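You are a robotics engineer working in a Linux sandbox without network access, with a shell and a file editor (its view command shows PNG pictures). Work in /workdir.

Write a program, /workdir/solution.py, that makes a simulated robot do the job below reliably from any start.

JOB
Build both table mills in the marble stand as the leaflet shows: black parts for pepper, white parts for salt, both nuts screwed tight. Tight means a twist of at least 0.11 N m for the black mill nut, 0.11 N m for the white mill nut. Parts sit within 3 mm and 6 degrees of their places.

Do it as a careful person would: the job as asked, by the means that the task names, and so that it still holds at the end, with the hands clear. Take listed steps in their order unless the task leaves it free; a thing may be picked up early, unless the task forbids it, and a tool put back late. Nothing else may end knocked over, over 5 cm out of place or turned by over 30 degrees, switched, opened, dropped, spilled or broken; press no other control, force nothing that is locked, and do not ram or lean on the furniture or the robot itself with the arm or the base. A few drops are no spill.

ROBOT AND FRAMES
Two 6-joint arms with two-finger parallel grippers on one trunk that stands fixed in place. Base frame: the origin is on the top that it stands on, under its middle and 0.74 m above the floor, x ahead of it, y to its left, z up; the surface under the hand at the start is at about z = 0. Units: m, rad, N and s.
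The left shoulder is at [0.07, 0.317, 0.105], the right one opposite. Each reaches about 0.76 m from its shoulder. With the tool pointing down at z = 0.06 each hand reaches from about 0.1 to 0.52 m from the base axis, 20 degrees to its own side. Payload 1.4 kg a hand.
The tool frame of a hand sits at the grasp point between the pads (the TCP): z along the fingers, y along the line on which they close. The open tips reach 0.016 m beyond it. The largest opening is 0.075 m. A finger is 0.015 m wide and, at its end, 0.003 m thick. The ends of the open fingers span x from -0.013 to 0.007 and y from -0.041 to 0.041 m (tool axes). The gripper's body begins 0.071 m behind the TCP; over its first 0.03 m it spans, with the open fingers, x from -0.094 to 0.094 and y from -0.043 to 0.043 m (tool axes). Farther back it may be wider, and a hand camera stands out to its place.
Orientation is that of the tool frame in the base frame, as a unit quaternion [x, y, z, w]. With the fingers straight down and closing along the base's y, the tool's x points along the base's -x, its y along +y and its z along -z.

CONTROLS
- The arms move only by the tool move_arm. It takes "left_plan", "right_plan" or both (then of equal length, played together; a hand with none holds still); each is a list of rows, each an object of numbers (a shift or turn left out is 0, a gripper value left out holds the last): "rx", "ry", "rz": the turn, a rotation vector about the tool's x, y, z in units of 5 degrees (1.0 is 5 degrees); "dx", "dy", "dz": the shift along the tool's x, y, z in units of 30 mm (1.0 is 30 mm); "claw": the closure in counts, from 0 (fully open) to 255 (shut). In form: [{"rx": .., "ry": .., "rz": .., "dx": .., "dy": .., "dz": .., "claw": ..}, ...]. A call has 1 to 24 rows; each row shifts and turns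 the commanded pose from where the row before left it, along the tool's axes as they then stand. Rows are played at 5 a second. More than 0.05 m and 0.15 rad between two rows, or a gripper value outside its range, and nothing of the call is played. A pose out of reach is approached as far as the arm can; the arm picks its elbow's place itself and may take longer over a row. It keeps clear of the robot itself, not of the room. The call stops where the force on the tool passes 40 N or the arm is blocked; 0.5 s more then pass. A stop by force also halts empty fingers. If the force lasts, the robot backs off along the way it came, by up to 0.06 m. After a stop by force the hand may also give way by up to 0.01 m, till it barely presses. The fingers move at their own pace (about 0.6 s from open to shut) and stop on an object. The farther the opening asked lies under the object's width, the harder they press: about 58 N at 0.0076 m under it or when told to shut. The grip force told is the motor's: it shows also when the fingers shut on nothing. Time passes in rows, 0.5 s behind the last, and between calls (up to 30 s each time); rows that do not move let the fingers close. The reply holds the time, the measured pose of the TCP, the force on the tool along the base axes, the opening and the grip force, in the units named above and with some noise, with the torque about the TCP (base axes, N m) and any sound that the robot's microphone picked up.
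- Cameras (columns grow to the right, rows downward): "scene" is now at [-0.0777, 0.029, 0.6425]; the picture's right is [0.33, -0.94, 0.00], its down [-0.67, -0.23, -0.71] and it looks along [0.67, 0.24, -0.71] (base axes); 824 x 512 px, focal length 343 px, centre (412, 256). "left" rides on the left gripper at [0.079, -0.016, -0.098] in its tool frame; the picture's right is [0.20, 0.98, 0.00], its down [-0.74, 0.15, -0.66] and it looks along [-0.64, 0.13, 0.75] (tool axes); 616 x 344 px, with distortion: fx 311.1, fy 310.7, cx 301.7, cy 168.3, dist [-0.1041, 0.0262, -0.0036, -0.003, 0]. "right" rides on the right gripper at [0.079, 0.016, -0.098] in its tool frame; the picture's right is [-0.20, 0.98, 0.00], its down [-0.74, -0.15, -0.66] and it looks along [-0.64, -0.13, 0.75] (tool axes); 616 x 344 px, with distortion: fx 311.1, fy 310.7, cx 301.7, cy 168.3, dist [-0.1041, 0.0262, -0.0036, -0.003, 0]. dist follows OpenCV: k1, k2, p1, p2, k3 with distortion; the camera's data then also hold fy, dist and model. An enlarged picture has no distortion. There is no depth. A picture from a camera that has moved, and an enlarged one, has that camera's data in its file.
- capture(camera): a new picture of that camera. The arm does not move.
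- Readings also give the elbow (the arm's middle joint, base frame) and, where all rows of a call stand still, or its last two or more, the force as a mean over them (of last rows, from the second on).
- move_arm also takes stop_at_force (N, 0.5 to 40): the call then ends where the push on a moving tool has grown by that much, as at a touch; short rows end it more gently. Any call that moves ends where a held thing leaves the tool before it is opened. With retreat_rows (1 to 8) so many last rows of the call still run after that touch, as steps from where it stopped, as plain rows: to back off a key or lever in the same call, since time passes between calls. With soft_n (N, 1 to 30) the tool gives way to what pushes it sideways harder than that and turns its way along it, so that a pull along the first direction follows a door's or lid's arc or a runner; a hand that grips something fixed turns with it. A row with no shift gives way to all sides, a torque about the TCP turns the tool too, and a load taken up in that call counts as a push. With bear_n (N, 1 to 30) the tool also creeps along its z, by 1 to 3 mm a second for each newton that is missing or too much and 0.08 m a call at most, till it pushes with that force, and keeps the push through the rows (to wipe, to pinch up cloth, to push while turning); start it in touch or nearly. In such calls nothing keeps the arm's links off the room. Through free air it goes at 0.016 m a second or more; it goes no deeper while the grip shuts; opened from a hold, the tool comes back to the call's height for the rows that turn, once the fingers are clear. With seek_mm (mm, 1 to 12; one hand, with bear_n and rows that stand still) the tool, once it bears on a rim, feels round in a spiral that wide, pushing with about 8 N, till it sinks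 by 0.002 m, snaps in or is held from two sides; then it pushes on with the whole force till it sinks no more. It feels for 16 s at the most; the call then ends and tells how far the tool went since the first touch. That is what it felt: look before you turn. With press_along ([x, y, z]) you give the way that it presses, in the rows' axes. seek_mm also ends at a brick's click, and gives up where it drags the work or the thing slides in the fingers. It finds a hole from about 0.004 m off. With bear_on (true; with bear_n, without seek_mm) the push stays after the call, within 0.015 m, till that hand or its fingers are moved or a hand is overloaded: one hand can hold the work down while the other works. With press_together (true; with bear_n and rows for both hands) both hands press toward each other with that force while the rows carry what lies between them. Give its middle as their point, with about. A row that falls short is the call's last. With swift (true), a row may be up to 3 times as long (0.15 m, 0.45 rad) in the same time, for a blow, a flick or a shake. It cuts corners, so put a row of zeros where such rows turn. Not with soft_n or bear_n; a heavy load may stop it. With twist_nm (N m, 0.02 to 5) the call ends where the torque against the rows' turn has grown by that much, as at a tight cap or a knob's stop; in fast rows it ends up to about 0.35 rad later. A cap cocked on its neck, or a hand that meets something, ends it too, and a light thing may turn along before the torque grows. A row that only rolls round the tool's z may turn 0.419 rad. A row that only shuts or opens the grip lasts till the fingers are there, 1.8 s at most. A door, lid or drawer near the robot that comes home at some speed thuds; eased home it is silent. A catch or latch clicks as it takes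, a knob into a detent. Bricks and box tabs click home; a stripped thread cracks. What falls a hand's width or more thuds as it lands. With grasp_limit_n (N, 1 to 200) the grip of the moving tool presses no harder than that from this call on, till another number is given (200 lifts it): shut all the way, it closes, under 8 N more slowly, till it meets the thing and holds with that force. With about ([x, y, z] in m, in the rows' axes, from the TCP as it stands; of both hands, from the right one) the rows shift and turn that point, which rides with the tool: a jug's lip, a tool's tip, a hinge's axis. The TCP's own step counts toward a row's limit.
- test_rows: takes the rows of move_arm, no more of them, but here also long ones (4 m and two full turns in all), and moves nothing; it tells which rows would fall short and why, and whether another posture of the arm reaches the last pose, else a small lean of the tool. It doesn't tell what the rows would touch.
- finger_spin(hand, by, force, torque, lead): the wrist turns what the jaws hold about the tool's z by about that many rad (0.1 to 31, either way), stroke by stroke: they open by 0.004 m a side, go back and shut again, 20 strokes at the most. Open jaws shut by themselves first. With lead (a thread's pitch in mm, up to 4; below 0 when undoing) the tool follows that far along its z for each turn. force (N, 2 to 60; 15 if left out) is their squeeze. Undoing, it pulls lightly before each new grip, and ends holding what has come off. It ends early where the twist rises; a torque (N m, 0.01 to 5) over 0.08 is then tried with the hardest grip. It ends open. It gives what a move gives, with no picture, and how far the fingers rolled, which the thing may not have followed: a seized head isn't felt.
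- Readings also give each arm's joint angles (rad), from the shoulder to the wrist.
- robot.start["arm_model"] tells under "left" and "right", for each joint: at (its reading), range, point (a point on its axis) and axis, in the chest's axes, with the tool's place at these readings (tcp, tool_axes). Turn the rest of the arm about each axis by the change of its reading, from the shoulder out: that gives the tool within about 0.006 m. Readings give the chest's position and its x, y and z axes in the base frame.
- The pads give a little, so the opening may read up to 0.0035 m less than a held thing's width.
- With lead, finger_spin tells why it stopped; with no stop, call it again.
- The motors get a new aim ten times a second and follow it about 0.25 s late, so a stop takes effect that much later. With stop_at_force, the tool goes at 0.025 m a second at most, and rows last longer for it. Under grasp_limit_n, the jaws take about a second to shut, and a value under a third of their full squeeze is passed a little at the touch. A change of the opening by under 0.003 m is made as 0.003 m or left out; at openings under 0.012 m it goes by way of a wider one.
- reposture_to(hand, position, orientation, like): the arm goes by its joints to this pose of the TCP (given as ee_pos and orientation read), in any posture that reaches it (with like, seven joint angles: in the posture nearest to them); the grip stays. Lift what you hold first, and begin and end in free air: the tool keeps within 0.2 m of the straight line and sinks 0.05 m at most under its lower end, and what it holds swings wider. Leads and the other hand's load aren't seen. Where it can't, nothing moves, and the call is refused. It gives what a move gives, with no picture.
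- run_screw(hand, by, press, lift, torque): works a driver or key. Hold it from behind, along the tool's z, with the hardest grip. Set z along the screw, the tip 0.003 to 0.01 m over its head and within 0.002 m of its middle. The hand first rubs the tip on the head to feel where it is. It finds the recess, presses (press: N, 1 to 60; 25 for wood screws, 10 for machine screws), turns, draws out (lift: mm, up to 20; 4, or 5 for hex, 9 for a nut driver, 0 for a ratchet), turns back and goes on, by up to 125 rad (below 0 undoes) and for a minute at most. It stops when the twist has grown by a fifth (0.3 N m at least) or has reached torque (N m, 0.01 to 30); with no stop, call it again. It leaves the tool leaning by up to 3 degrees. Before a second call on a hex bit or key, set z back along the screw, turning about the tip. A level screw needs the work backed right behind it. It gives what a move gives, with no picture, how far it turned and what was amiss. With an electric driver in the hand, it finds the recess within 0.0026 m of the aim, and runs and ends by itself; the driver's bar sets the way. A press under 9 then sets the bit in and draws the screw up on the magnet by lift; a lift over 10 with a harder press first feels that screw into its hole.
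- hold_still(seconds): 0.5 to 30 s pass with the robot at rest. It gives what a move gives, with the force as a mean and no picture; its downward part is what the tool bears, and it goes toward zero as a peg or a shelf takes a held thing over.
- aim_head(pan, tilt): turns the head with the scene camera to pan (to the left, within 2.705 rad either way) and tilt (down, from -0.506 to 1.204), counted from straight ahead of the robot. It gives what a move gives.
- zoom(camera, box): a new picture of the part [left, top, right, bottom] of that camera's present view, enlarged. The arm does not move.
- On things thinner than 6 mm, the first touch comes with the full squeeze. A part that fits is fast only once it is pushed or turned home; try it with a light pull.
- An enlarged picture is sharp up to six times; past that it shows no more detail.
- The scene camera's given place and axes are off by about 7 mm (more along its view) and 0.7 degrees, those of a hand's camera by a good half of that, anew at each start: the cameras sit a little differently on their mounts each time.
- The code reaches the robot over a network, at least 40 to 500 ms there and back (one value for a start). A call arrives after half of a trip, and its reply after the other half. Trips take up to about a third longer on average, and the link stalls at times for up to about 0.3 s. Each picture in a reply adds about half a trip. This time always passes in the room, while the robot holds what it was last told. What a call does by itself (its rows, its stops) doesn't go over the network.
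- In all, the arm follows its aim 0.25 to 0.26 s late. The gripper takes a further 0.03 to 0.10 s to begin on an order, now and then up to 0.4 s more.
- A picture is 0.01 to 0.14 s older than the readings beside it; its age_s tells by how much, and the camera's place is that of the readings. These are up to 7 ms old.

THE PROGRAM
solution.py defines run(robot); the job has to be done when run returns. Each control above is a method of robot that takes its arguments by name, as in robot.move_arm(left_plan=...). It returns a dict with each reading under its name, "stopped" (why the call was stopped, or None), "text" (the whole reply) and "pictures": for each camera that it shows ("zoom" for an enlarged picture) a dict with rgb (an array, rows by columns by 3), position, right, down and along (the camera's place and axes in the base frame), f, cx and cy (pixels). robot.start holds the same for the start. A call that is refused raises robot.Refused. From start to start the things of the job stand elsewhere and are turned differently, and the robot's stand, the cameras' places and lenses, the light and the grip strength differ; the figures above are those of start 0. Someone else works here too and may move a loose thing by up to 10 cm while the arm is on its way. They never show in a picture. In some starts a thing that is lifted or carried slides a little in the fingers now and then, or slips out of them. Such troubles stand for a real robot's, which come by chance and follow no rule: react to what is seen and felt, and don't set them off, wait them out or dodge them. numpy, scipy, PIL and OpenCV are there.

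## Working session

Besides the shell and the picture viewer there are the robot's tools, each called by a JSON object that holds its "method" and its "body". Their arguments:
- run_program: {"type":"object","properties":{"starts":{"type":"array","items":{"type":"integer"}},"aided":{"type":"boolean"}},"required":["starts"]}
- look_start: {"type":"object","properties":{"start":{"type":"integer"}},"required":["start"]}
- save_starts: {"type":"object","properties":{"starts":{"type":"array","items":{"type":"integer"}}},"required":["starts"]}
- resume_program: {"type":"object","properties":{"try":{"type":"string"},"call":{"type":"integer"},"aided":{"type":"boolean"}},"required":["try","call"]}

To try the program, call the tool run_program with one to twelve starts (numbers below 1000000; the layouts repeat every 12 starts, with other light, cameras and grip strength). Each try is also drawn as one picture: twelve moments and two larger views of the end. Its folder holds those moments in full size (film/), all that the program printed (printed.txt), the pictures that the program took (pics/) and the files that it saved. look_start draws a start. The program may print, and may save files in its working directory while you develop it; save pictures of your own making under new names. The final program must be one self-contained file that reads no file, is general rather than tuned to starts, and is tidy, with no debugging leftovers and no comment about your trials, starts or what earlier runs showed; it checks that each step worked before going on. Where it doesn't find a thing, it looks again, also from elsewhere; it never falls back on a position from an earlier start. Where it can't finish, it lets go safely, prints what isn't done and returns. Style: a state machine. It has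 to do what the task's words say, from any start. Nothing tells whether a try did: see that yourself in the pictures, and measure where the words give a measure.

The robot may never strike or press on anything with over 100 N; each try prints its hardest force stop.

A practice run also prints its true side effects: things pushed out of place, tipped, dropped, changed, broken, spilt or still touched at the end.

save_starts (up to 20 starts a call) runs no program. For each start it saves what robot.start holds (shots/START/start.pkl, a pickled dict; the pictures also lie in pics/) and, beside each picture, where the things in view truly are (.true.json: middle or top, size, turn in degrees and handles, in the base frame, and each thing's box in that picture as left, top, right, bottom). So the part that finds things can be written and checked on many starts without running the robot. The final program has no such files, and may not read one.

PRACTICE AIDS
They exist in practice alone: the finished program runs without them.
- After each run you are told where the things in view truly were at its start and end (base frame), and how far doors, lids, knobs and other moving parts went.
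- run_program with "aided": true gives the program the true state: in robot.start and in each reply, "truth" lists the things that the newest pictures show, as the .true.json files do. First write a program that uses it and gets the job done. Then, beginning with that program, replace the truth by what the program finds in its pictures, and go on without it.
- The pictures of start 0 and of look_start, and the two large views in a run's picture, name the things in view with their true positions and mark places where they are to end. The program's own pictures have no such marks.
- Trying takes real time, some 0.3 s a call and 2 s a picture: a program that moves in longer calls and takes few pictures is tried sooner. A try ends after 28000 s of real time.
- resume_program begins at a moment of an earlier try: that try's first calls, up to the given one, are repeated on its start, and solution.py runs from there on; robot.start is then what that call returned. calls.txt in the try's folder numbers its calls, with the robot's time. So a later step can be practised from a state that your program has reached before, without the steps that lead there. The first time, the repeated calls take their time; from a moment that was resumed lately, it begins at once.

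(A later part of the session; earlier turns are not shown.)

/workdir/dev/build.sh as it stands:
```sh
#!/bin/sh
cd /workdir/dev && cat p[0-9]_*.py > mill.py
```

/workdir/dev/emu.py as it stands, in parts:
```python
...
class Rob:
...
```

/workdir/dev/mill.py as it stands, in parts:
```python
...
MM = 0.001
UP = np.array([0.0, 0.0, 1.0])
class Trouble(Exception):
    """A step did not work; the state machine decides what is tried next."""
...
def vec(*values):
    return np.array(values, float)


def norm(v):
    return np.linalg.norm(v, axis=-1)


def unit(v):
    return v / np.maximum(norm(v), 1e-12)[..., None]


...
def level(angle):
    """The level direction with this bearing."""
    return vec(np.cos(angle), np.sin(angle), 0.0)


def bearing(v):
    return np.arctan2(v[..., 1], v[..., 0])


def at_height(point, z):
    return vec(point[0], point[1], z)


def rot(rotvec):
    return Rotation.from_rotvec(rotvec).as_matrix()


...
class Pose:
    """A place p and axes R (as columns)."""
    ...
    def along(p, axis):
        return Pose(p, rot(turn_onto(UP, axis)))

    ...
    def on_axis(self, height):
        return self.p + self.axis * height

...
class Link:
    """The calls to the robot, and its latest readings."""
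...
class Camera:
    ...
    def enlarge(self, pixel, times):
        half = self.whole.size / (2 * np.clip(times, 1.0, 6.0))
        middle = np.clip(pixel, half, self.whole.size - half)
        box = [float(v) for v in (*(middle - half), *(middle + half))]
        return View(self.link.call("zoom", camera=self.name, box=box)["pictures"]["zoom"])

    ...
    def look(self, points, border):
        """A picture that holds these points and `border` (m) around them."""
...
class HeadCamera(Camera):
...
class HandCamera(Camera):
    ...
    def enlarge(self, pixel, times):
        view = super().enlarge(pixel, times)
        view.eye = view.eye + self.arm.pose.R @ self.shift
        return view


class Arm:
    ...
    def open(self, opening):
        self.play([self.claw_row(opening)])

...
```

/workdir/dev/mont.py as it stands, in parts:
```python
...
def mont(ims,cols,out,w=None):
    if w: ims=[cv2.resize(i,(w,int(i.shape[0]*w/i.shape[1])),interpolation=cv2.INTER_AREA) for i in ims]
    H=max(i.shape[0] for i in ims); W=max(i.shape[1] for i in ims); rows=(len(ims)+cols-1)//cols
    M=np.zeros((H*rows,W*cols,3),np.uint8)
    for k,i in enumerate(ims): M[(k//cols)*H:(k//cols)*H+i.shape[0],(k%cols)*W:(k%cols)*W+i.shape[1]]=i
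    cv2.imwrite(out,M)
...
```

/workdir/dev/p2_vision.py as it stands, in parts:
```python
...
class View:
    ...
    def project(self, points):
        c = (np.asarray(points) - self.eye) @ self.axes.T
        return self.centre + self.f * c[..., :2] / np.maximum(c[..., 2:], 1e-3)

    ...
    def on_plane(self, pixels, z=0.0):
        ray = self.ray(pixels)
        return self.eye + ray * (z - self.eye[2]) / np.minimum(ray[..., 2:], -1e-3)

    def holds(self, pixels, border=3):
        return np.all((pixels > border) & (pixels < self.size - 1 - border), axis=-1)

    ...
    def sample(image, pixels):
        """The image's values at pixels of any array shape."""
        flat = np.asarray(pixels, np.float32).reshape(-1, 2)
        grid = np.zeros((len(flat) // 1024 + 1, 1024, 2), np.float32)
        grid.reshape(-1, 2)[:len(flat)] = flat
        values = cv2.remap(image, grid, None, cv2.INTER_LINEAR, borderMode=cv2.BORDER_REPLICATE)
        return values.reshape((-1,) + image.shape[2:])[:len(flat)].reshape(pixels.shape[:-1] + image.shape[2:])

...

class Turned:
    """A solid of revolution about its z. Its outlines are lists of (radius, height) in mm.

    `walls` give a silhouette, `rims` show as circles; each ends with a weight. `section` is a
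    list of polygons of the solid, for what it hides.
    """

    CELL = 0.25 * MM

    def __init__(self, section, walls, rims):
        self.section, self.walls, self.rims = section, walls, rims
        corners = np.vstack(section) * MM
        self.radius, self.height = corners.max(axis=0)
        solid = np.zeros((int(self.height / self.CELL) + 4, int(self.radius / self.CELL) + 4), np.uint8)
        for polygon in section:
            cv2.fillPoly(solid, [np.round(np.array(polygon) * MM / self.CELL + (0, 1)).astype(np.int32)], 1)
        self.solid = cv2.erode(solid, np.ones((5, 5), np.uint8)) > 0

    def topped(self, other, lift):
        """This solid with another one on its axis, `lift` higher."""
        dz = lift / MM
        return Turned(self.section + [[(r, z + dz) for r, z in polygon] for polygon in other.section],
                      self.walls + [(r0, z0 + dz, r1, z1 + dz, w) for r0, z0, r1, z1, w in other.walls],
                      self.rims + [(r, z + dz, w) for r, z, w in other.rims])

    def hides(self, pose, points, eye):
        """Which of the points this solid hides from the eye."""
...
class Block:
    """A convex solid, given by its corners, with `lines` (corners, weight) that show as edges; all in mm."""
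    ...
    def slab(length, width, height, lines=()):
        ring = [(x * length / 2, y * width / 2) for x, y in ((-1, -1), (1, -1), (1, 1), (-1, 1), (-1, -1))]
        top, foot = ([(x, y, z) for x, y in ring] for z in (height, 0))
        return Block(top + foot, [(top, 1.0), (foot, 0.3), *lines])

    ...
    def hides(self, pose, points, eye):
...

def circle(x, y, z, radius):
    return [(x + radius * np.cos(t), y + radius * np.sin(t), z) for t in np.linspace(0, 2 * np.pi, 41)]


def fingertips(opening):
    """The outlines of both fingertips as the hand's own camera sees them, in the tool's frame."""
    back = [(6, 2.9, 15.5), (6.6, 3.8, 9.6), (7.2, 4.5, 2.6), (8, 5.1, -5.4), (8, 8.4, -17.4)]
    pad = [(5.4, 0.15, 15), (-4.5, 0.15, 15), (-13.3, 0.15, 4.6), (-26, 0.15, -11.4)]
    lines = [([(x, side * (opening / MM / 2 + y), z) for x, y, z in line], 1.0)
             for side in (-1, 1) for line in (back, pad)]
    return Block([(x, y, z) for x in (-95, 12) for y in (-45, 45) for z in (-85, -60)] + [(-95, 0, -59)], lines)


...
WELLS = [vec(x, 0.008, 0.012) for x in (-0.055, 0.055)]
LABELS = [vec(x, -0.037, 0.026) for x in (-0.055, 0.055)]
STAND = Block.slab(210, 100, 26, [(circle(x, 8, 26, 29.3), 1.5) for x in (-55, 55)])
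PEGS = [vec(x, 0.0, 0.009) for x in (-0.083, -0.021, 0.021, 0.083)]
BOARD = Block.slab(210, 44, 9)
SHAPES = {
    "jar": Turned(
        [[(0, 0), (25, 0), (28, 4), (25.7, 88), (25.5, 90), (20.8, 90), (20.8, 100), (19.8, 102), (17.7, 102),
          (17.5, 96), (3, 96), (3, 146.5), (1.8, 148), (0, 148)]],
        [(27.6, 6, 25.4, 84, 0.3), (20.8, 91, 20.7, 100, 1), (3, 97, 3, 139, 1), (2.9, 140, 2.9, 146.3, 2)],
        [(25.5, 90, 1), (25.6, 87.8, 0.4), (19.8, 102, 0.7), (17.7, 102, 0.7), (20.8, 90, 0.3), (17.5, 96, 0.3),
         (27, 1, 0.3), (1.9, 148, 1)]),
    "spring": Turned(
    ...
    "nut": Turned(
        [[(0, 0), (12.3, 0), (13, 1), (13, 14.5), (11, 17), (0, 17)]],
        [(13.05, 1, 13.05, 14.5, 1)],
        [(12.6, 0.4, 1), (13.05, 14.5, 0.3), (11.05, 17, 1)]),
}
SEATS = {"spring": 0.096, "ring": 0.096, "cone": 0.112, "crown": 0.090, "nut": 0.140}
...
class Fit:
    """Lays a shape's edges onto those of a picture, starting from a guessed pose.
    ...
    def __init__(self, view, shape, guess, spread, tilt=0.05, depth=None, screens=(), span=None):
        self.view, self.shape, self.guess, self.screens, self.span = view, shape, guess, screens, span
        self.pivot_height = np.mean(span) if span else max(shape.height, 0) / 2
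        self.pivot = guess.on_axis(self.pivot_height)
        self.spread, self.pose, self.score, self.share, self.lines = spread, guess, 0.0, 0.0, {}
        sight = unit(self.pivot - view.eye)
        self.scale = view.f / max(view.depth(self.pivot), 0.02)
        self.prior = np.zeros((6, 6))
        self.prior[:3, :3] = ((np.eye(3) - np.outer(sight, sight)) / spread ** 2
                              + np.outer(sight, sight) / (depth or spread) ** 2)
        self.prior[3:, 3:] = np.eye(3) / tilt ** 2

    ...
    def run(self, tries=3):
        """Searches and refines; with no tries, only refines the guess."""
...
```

View /tmp/a.png

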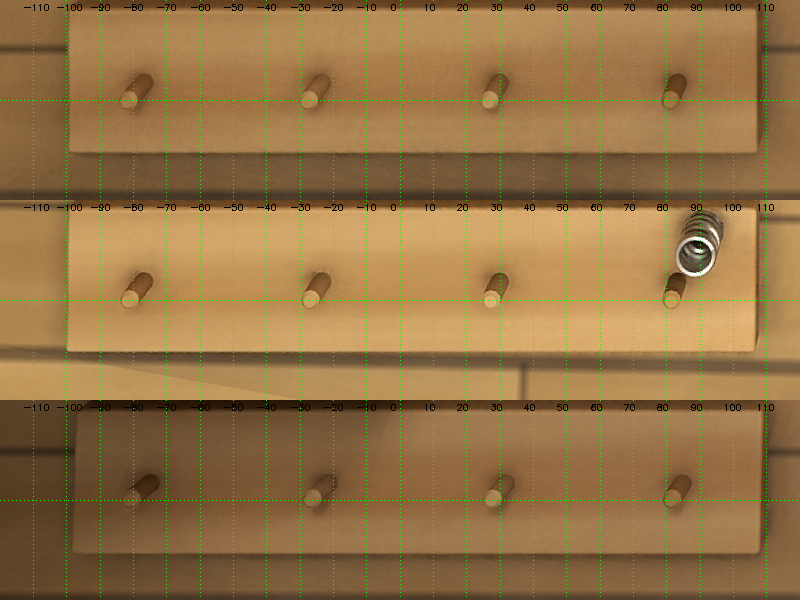

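```bash
cd /workdir/dev; python - <<'E'
s=open('p2_vision.py').read()
s=s.replace('PEGS = [vec(x, 0.0, 0.009) for x in (-0.083, -0.021, 0.021, 0.083)]\nBOARD = Block.slab(210, 44, 9)\n',
'''PEGS = [vec(x, 0.0, 0.009) for x in (-0.081, -0.027, 0.027, 0.081)]
BOARD = Block.slab(210, 44, 9)
PEG = Block.slab(5, 5, 11)
''')
s=s.replace('''        corners = np.vstack(section) * MM
        self.radius, self.height = corners.max(axis=0)
''','''        self.radius, self.height = np.vstack(section).max(axis=0) * MM
        self.drums = drums or [(self.radius / MM, 0, self.height / MM)]
        self.corners = np.array([point for r, *ends in self.drums for z in ends for point in circle(0, 0, z, r)[::2]]) * MM
''').replace("def __init__(self, section, walls, rims):","def __init__(self, section, walls, rims, drums=None):")
s=s.replace('''list of polygons of the solid, for what it hides.
''','''list of polygons of the solid, for what it hides. `drums` (radius, bottom, top) enclose it.
''')
s=s.replace('''                      self.rims + [(r, z + dz, w) for r, z, w in other.rims])
''','''                      self.rims + [(r, z + dz, w) for r, z, w in other.rims],
                      self.drums + [(r, z0 + dz, z1 + dz) for r, z0, z1 in other.drums])

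    def gap(self, pose, points):
        """How far the points lie outside."""
        local = pose.local(points)
        r, z0, z1 = np.transpose(self.drums) * MM
        out, z = norm(local[..., None, :2]) - r, local[..., 2:]
        over = np.maximum(z0 - z, z - z1)
        return (np.hypot(np.maximum(out, 0), np.maximum(over, 0)) + np.minimum(np.maximum(out, over), 0)).min(axis=-1)
''')
s=s.replace('''         (27, 1, 0.3), (1.9, 148, 1)]),''','''         (27, 1, 0.3), (1.9, 148, 1)],
        [(28, 0, 90), (21, 90, 102), (3, 102, 148)]),''')
s=s.replace('''[[(0, 0), (12.3, 0), (13, 1), (13, 14.5), (11, 17), (0, 17)]]''','''[[(0, 12), (3.2, 12), (3.2, 0), (12.3, 0), (13, 1), (13, 14.5), (11, 17), (0, 17)]]''')
s=s.replace('''[(12.6, 0.4, 1), (13.05, 14.5, 0.3), (11.05, 17, 1)]''','''[(12.6, 0.4, 1), (13.05, 14.5, 0.3), (11.05, 17, 1), (3.2, 0, 1.5)]''')
a=s.index('def circle('); b=s.index('def fingertips(')
c=s[a:b]; s=s[:a]+s[b:]; s=s.replace('class Turned:',c+'class Turned:')
open('p2_vision.py','w').write(s)
E
cat > p4_world.py <<'E'

# ---------------------------------------------------------------------------------- the world

ORIGIN = Pose(np.zeros(3))
COLOURS = ("black", "white")
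STEPS = ("jar", "spring", "ring", "cone", "crown", "nut")       # the leaflet's order
STEEL = ("spring", "crown")                                     # these fit either mill


class Thing:
    """A part of a mill; its pose has its origin in the middle of the part's underside."""

    def __init__(self, kind, colour, pose, score=1.0):
        self.kind, self.colour, self.pose, self.score = kind, "steel" if kind in STEEL else colour, pose, score
        self.shape = SHAPES[kind]

    def __str__(self):
        return f"{self.colour} {self.kind}"

    @property
    def middle(self):
        return self.pose.on_axis(self.shape.height / 2)

    @property
    def upright(self):
        return self.pose.axis[2] > 0.9


class Mill:
    """One mill as far as it is built."""

    def __init__(self, colour):
        self.colour, self.well, self.parts, self.tight = colour, None, [], False
        self.shape = None
        self.seen_by = {}       # by camera name: how far from its well that camera last saw it

    def __str__(self):
        return "pepper mill" if self.colour == "black" else "salt mill"

    def needs(self):
        return STEPS[len(self.parts)] if len(self.parts) < len(STEPS) else None

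    def with_part(self, kind, lift=0.0):
        return self.shape.topped(SHAPES[kind], SEATS[kind] + lift) if self.parts else SHAPES[kind]

    def add(self, kind):
        self.shape = self.with_part(kind)
        self.parts.append(kind)


class World:
    """What is known of the table, as (shape, pose) pairs and Things."""

    BODY = [(Block.slab(72, 200, 12), Pose((0.06, y, 0))) for y in (-0.3, 0.3)] + [
        (Turned([[(0, 0), (r, 0), (r, h), (0, h)]], [], []), Pose((x, y, 0)))
        for x, y, r, h in ((0.06, -0.3, 52, 150), (0.06, 0.3, 52, 150), (0.01, 0, 54, 30), (0.0, 0, 36, 620))]

    def __init__(self):
        self.room, self.clutter, self.loose = [], [], []
        self.stand = self.board = self.top_view = None
        self.mills = [Mill(colour) for colour in COLOURS]

    def furniture(self):
        solids = self.BODY + self.room
        if self.stand:
            solids.append((STAND, self.stand))
        return solids + [(mill.shape, Pose(mill.well)) for mill in self.mills if mill.parts]

    def solids(self, without=()):
        solids = self.furniture() + self.clutter + [(thing.shape, thing.pose) for thing in self.loose if thing not in without]
        if self.board:
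            solids += [(BOARD, self.board)] + [(PEG, self.board * Pose(peg)) for peg in PEGS]
        return solids

    def wanted(self):
        """The (kind, colour) of each part that is not built in yet."""
        return [(kind, "steel" if kind in STEEL else mill.colour) for mill in self.mills for kind in STEPS[len(mill.parts):]]

    def missing(self):
        missing = self.wanted()
        for thing in self.loose:
            if (thing.kind, thing.colour) in missing:
                missing.remove((thing.kind, thing.colour))
        return missing


def clearance(solids, centres, radii, most=0.04):
    """The least gap between any of the balls and any solid, up to `most`; balls lie along the last axis."""
    points = centres.reshape(-1, 3)
    radii = np.broadcast_to(radii, centres.shape[:-1]).ravel()
    gaps = np.full(len(points), most)
    for shape, pose in solids:
        corners = pose.point(shape.corners)
        low, high = corners.min(axis=0) - most, corners.max(axis=0) + most
        near = np.arange(len(points))
        for k in (2, 1, 0):
            near = near[(points[near, k] + radii[near] > low[k]) & (points[near, k] - radii[near] < high[k])]
        if len(near):
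            gaps[near] = np.minimum(gaps[near], shape.gap(pose, points[near]) - radii[near])
    return gaps.reshape(centres.shape[:-1]).min(axis=-1)
E
cat > p5_survey.py <<'E'

# ---------------------------------------------------------------------------------- the survey

class TopView(View):
    """A camera's whole view, laid flat on the table in cells of 1 mm, and what in it is not wood."""

    FAR, LEFT, ROWS, COLUMNS = 0.85, 0.85, 950, 1560

    def __init__(self, camera, tiles):
        size = camera.whole.size
        views = [camera.enlarge((vec(i, j) + 0.5) * size / tiles, tiles) for i in range(tiles) for j in range(tiles)]
        eye = views[0].eye
        super().__init__(dict(rgb=np.zeros((self.ROWS, self.COLUMNS, 3)), position=eye, f=eye[2] / MM,
                              right=(0, -1, 0), down=(-1, 0, 0), along=-UP,
                              cx=(self.LEFT - eye[1]) / MM, cy=(self.FAR - eye[0]) / MM))
        self.x, self.y = self.FAR - (np.arange(self.ROWS) + 0.5) * MM, self.LEFT - (np.arange(self.COLUMNS) + 0.5) * MM
        self.seen = np.zeros((self.ROWS, self.COLUMNS), bool)
        cells = np.stack(np.broadcast_arrays(self.x[:, None], self.y, 0.0), axis=-1).astype(np.float32)
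        for view in views:
            pixels = view.project(cells).astype(np.float32)
            inside = view.holds(pixels, -1.5)
            self.rgb[inside] = cv2.remap(view.rgb, pixels, None, cv2.INTER_LINEAR, borderMode=cv2.BORDER_REPLICATE)[inside]
            self.seen |= inside
        self.tell_from_wood()

    def tell_from_wood(self):
        smooth = cv2.GaussianBlur(self.rgb, (0, 0), 0.9) + 1.0
        few = smooth[::4, ::4][self.seen[::4, ::4] & (self.x[::4, None] < 0.6) & (np.abs(self.y[::4]) < 0.6)]
        warmth = few[:, 0] / few[:, 2]
        warm = few[(warmth > np.percentile(warmth, 55)) & (norm(few) > np.median(norm(few)))]
        self.wood = unit(np.median(unit(warm), axis=0)).astype(np.float32)
        light = smooth @ self.wood
        tint = norm(smooth - light[..., None] * self.wood) / np.maximum(light, 0.3 * np.median(norm(warm)))
        woody = ((tint < 0.04) & self.seen & (light > 0.3 * np.median(norm(warm))))[::4, ::4].astype(np.float32) + 1e-4
        around = cv2.GaussianBlur(light[::4, ::4] * woody, (0, 0), 6) / cv2.GaussianBlur(woody, (0, 0), 6)
        self.light = light / cv2.resize(around, light.shape[::-1])
        self.green = smooth[..., 1] / smooth[..., 0] / (self.wood[1] / self.wood[0])
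        self.foreign = self.seen * np.maximum(np.clip((tint - 0.035) / 0.07, 0, 1), np.clip((0.58 - self.light) / 0.2, 0, 1))

    def shadow(self, solids, grow=0):
        """The cells that these solids cover."""
        mask = np.zeros(self.seen.shape, np.uint8)
        for shape, pose in solids:
            pieces = len(shape.drums) if isinstance(shape, Turned) else 1
            for corners in np.split(pose.point(shape.corners), pieces):
                corners[:, 2] = np.minimum(corners[:, 2], self.eye[2] - 0.03)
                cv2.fillConvexPoly(mask, cv2.convexHull(np.round(self.project(corners)).astype(np.int32)), 1)
        return cv2.dilate(mask, disc(grow)) > 0

    def blobs(self, image, sigma):
        """How much each cell is the middle of a bright round spot of about this size."""
        shrink = max(1, int(sigma / 3))
        small = cv2.GaussianBlur(image.astype(np.float32), (0, 0), sigma)[::shrink, ::shrink]
        xx, yy, xy = (cv2.Sobel(small, cv2.CV_32F, *order) / 4 for order in ((2, 0), (0, 2), (1, 1)))
        roundness = -(xx + yy) / 2 - np.hypot((xx - yy) / 2, xy)
        spread = np.float32([[1 / shrink, 0, 0], [0, 1 / shrink, 0]])
        return cv2.warpAffine(roundness, spread, image.shape[::-1], flags=cv2.INTER_LINEAR | cv2.WARP_INVERSE_MAP) * (sigma / shrink) ** 2

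    def patches(self, mask, least):
        """The outlines, as points on the table, of the mask's patches of at least this many cells."""
        outlines = cv2.findContours(mask.astype(np.uint8), cv2.RETR_EXTERNAL, cv2.CHAIN_APPROX_NONE)[0]
        return [self.on_plane(outline[:, 0].astype(float)) for outline in outlines if cv2.contourArea(outline) >= least]


def disc(radius):
    return cv2.getStructuringElement(cv2.MORPH_ELLIPSE, (2 * radius + 1,) * 2)


def opened(mask, kernel):
    return cv2.morphologyEx(mask.astype(np.uint8), cv2.MORPH_OPEN, kernel) > 0


def prism(outline, height):
    return Block([(x / MM, y / MM, z) for x, y, *_ in outline for z in (0, height / MM)]), ORIGIN


def find_room(top):
    """The wall on the left, the wall ahead and the leaflets that lean before it."""
    x = np.arange(0.15, 0.6, 0.004)
    ys, slopes = np.arange(0.38, 0.84, MM), np.linspace(-0.04, 0.04, 9)
    lines = np.stack(np.broadcast_arrays(x, ys[:, None, None] + slopes[:, None] * (x - 0.35), 0.0), axis=-1)
    light = np.log(cv2.GaussianBlur(top.rgb.sum(axis=2), (0, 0), 1.5) + 10)
    inner, outer = (top.project(lines + (0, side * 0.004, 0)) for side in (-1, 1))
    step = np.median((top.sample(light, inner) - top.sample(light, outer)) * top.sample(np.float32(top.seen), outer), axis=-1).max(axis=1)
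    left = ys[np.argmax(step)] if step.max() > 0.1 else top.LEFT
    between = (top.y < left - 0.05) & (top.y > -0.4)
    walled = (top.foreign[:, between] > 0.4).mean(axis=1) > 0.9
    ahead = top.x[walled & (top.x > 0.4)].min(initial=top.FAR)
    room = [prism([(x, y) for x in (-0.4, 1.2) for y in (left, 1.4)], 1.0),
            prism([(x, y) for x in (ahead - 0.02, 1.4) for y in (-1.4, 1.4)], 1.0)]
    paper = (top.foreign > 0.4) & (top.x[:, None] < ahead) & (top.x[:, None] > 0.3) & (top.y < left)
    paper = opened(cv2.morphologyEx(paper.astype(np.uint8), cv2.MORPH_CLOSE, disc(2)), np.ones((140, 75), np.uint8))
    for outline in top.patches(paper, 0):
        if outline[:, 0].max() > ahead - 0.01:
            room.append(leaflet_on(outline))
    return room


def leaflet_on(outline):
    """A leaning leaflet whose foot is the longest straight stretch on the near side of this outline."""
    near = outline[outline[:, 0] < outline[:, 0].max() - 0.1]
    feet = [(np.round((near[:, 0] - slope * near[:, 1]) / 0.004), slope) for slope in np.linspace(-0.15, 0.15, 31)]
    rank, slope = max(feet, key=lambda foot: np.unique(foot[0], return_counts=True)[1].max())
    values, counts = np.unique(rank, return_counts=True)
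    foot = values[np.argmax(counts)] * 0.004
    ys = near[np.abs(near[:, 0] - slope * near[:, 1] - foot) < 0.012, 1]
    ends = (ys.min() - (0.3 if ys.min() < -0.5 else 0.0), ys.max())
    corners = [(foot + slope * y + back, y, z) for y in ends for back, z in ((0, 0), (0.15, 0.265), (0.2, 0.265), (0.2, 0))]
    return Block(np.array(corners) / MM), ORIGIN


def find_stand(top, world):
    """Finds the marble stand, and which of its wells has the white label."""
    marble = opened((top.green > 1.2) & (top.light > 0.35) & ~top.shadow(world.BODY + world.room), disc(4))
    guesses = [world.stand] if world.stand else []
    for outline in top.patches(cv2.morphologyEx(marble.astype(np.uint8), cv2.MORPH_CLOSE, disc(8)), 6000):
        middle, sides, angle = cv2.minAreaRect(np.float32(outline[:, :2]))
        middle = top.on_plane(top.project(at_height(middle, 0)), 0.8 * STAND.height)
        guesses += [Pose(at_height(middle, 0), rot(UP * np.radians(angle + 90 * (sides[0] < sides[1]) + turn))) for turn in (0, 180)]
    fits = []
    for guess in guesses:
        mills = [(mill.shape, Pose(guess.point(world.stand.local(mill.well)))) for mill in world.mills if mill.parts]
        fits.append(Fit(top, STAND, guess, 0.008, tilt=(0.003, 0.003, 0.06), depth=0.001, screens=mills).run(2))
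    best = max(fits, key=lambda fit: fit.score, default=None)
    if best is None or best.score < 0.45:
        raise Trouble("the marble stand is not in sight")
    stand = Pose(at_height(best.pose.p, 0), rot(UP * bearing(best.pose.R[:, 0])))
    if world.stand and any(mill.parts for mill in world.mills):
        wells = [world.stand.local(mill.well) for mill in world.mills]
    else:
        letters = np.mgrid[-0.025:0.025:40j, -0.008:0.008:12j, 0:0:1j].reshape(3, -1).T
        shine = [np.mean(top.sample(top.light, top.project(stand.point(label + letters))) ** 3) for label in LABELS]
        wells = [WELLS[i] for i in np.argsort(shine)]
    world.stand = stand
    for mill, well in zip(world.mills, wells):
        mill.well = stand.point(well)


def find_board(top, camera, hidden):
    """The pose of the wooden parts board, known by its row of pegs; None if there is none."""
    spots = np.clip(top.blobs(np.clip(1 - top.light, 0, 0.5), 2.5), 0, 0.08) * ~hidden
    spots = cv2.dilate(spots, disc(2))[::2, ::2]
    rows = []
    for angle in np.arange(0, np.pi, 0.035):
        shifts = [top.project(level(angle) * peg[0] + UP * 0.014) - top.project(UP * 0.014) for peg in PEGS]
        total = sum(np.roll(spots, np.round(-shift[::-1] / 2).astype(int), axis=(0, 1)) for shift in shifts)
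        rows.append((total.max(), angle, np.unravel_index(total.argmax(), total.shape)))
    for _, angle, (row, column) in sorted(rows, reverse=True)[:3]:
        guess = Pose(at_height(top.on_plane(vec(column, row) * 2, 0.014), 0), rot(UP * angle))
        view = camera.look(guess.point(BOARD.corners), 0.02)
        fit = Fit(view, BOARD, guess, 0.004, tilt=(0.003, 0.003, 0.04), depth=0.001).run()
        if fit.score > 0.5:
            return fit.pose
    return None


def stances(kind, odd):
    """The axes that a part may have on the table, each with the height of the part's middle."""
    shape = SHAPES[kind]
    if not odd:
        return [(UP, shape.height / 2)]
    either_way = kind in ("spring", "ring")
    lying = [(level(angle), shape.radius) for angle in np.arange(0, np.pi * (2 - either_way), np.pi / 6)]
    return lying + ([] if either_way or kind == "jar" else [(-UP, shape.height / 2)])


class Spot:
    """A place in a top view where something may be."""

    KINDS = {4: ("spring",), 9: ("ring", "cone", "nut", "spring"), 19: ("jar", "crown", "ring")}

    def __init__(self, top, cell, size, strength, floor=0.0):
        self.top, self.cell, self.size, self.strength, self.floor, self.view = top, cell, size, strength, floor, None

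    def guesses(self, kind, odd):
        shape = SHAPES[kind]
        marks = {"jar": (0.092, 0.045), "crown": (0.05, 0.025)}.get(kind, (0.6 * shape.height,))
        for (axis, height), mark in itertools.product(stances(kind, odd), marks):
            point = self.top.on_plane(self.cell, self.floor + height + axis[2] * (mark - shape.height / 2))
            yield Pose.along(point - axis * mark, axis)

    def identify(self, camera, kinds, odd, solids, slack):
        """The part that fits best here, or None. `odd` tries parts that lie or stand on their heads."""
        kinds = [kind for kind in self.KINDS[self.size] if kind in kinds]
        if not kinds:
            return None
        if self.view is None:
            reach = {4: 0.025, 9: 0.04, 19: 0.1}[self.size]
            self.view = camera.look(self.top.on_plane(self.cell, 0.5 * reach), reach)
        found = []
        for kind in kinds:
            for guess in self.guesses(kind, odd):
                tilt = np.where(np.abs(guess.axis[2]) > 0.9, slack, vec(0.1, 0.1, 0.25))
                fit = Fit(self.view, SHAPES[kind], guess, 0.001 * self.size * 0.6 + 0.002, tilt, depth=0.004 + 0.2 * slack,
                          screens=solids).run(1 if odd else 2)
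                found.append(self.judge(kind, fit))
        best = max(found, key=lambda thing: thing.score)
        self.found = found
        return best if best.score > (0.62 if odd else 0.52) else None

    def judge(self, kind, fit):
        """Weighs a fit by its edges and by whether the part's body differs from the wood."""
        shape = SHAPES[kind]
        r, z0, z1 = {"jar": (19, 90, 102), "crown": (22, 48, 50)}.get(kind, (0.75 * shape.radius / MM, 3, shape.height / MM - 1))
        body = np.array([p for z in np.linspace(z0, z1, 5) for share in (0.6, 1) for p in circle(0, 0, z, r * share)[::4]])
        cells = self.top.project(fit.pose.point(body * MM))
        fill = min(1.0, self.top.sample(np.float32(self.top.foreign), cells).mean() / (0.25 if kind in STEEL else 0.55))
        colour = "black" if np.median(self.top.sample(self.top.light, cells)) < 0.62 else "white"
        return Thing(kind, colour, fit.pose, fit.score * fill * min(1.0, fit.share / 0.7))


def find_spots(top, free):
    """Round patches that are not wood, within the `free` cells; large and clear ones first."""
    spots = []
    for size, least in ((19, 0.13), (9, 0.13), (4, 0.05)):
        roundness = top.blobs(top.foreign * free, size)
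        peaks = (roundness == cv2.dilate(roundness, np.ones((3 * size,) * 2))) & (roundness > least)
        spots += [Spot(top, vec(column, row), size, roundness[row, column]) for row, column in zip(*np.nonzero(peaks))]
    return sorted(spots, key=lambda spot: -spot.strength - 0.004 * spot.size)
E
sed -i 's|self.prior\[3:, 3:\] = np.eye(3) / tilt \*\* 2|self.prior[3:, 3:] = np.eye(3) / np.square(tilt)|' p2_vision.py
sh build.sh; cat > t8.py <<'E'
from emu import *
import sys
ims=[]
for s in map(int,sys.argv[1:]):
    t0=time.time(); r=Rob(s); L=Link(r); h=HeadCamera(L,'scene'); w=World(); top=TopView(h,3); t1=time.time()
    w.room=find_room(top); find_stand(top,w); t2=time.time()
    hid=top.shadow(w.furniture(),3)
    b=find_board(top,h,hid); t3=time.time()
    S=find_spots(top,~hid)
    print(s,'wall %.3f %.3f'%(w.room[0][0].corners[0,1],w.room[1][0].corners[0,0]),'stand',w.stand.p[:2],np.degrees(bearing(w.stand.R[:,0])).round(),'pepper',w.mills[0].well[:2],'board',b and b.p,len(S),np.diff([t0,t1,t2,t3,time.time()]))
    im=np.clip(top.rgb[:,:,::-1]*1.2,0,255).astype(np.uint8); im[hid]//=2
    if b: im[top.shadow([(BOARD,b)]),0]=255
    for sp in S: cv2.circle(im,tuple(sp.cell.astype(int)),int(sp.size*1.5),(0,255,0),2)
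    ims.append(im[100:900,60:1500])
mont(ims,2,'/tmp/a.png',w=1000)
E
python t8.py 12 13 14 15 16 17 18 19 20 21 22 23 >/tmp/o; cat /tmp/o; python t8.py 12 14 15 19 20 21 >/dev/null
```

```text
12 wall 0.648 0.721 stand [0.38 0.3 ] -86.0 pepper [0.38 0.36] board [0.25 0.34 0.  ] 157 [1.05 0.61 0.28 0.12]
13 wall 0.697 0.685 stand [0.33 0.4 ] -88.0 pepper [0.33 0.45] board [0.21 0.39 0.  ] 187 [1.03 0.55 0.26 0.11]
14 wall 0.696 0.682 stand [0.31 0.43] -92.0 pepper [0.32 0.49] board [0.2  0.39 0.  ] 172 [0.9  0.58 0.26 0.11]
15 wall 0.606 0.700 stand [0.37 0.29] -90.0 pepper [0.37 0.34] board [0.24 0.33 0.  ] 149 [0.88 0.56 0.42 0.12]
16 wall 0.518 0.698 stand [0.32 0.26] -90.0 pepper [0.33 0.32] board [ 0.23  0.23 -0.  ] 181 [0.95 0.57 0.26 0.11]
17 wall 0.579 0.666 stand [0.3  0.27] -93.0 pepper [0.31 0.33] board [ 0.2   0.28 -0.  ] 177 [0.89 0.68 0.26 0.12]
18 wall 0.435 0.690 stand [0.38 0.29] 91.0 pepper [0.38 0.23] board [0.24 0.25 0.  ] 154 [0.89 0.56 0.25 0.12]
19 wall 0.428 0.644 stand [0.29 0.17] 94.0 pepper [0.29 0.12] board [ 0.18  0.19 -0.  ] 152 [0.95 0.63 0.26 0.11]
20 wall 0.456 0.702 stand [0.41 0.24] -121.0 pepper [0.44 0.28] board None 165 [0.95 0.66 0.67 0.13]
21 wall 0.561 0.649 stand [0.33 0.26] -88.0 pepper [0.33 0.32] board [0.19 0.27 0.  ] 146 [0.97 0.61 0.28 0.13]
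22 wall 0.637 0.722 stand [0.39 0.31] -90.0 pepper [0.4  0.36] board [0.25 0.34 0.  ] 166 [1.03 0.53 0.27 0.12]
23 wall 0.625 0.712 stand [0.39 0.33] -100.0 pepper [0.4  0.39] board [0.25 0.33 0.  ] 164 [1.07 0.58 0.26 0.11]
```

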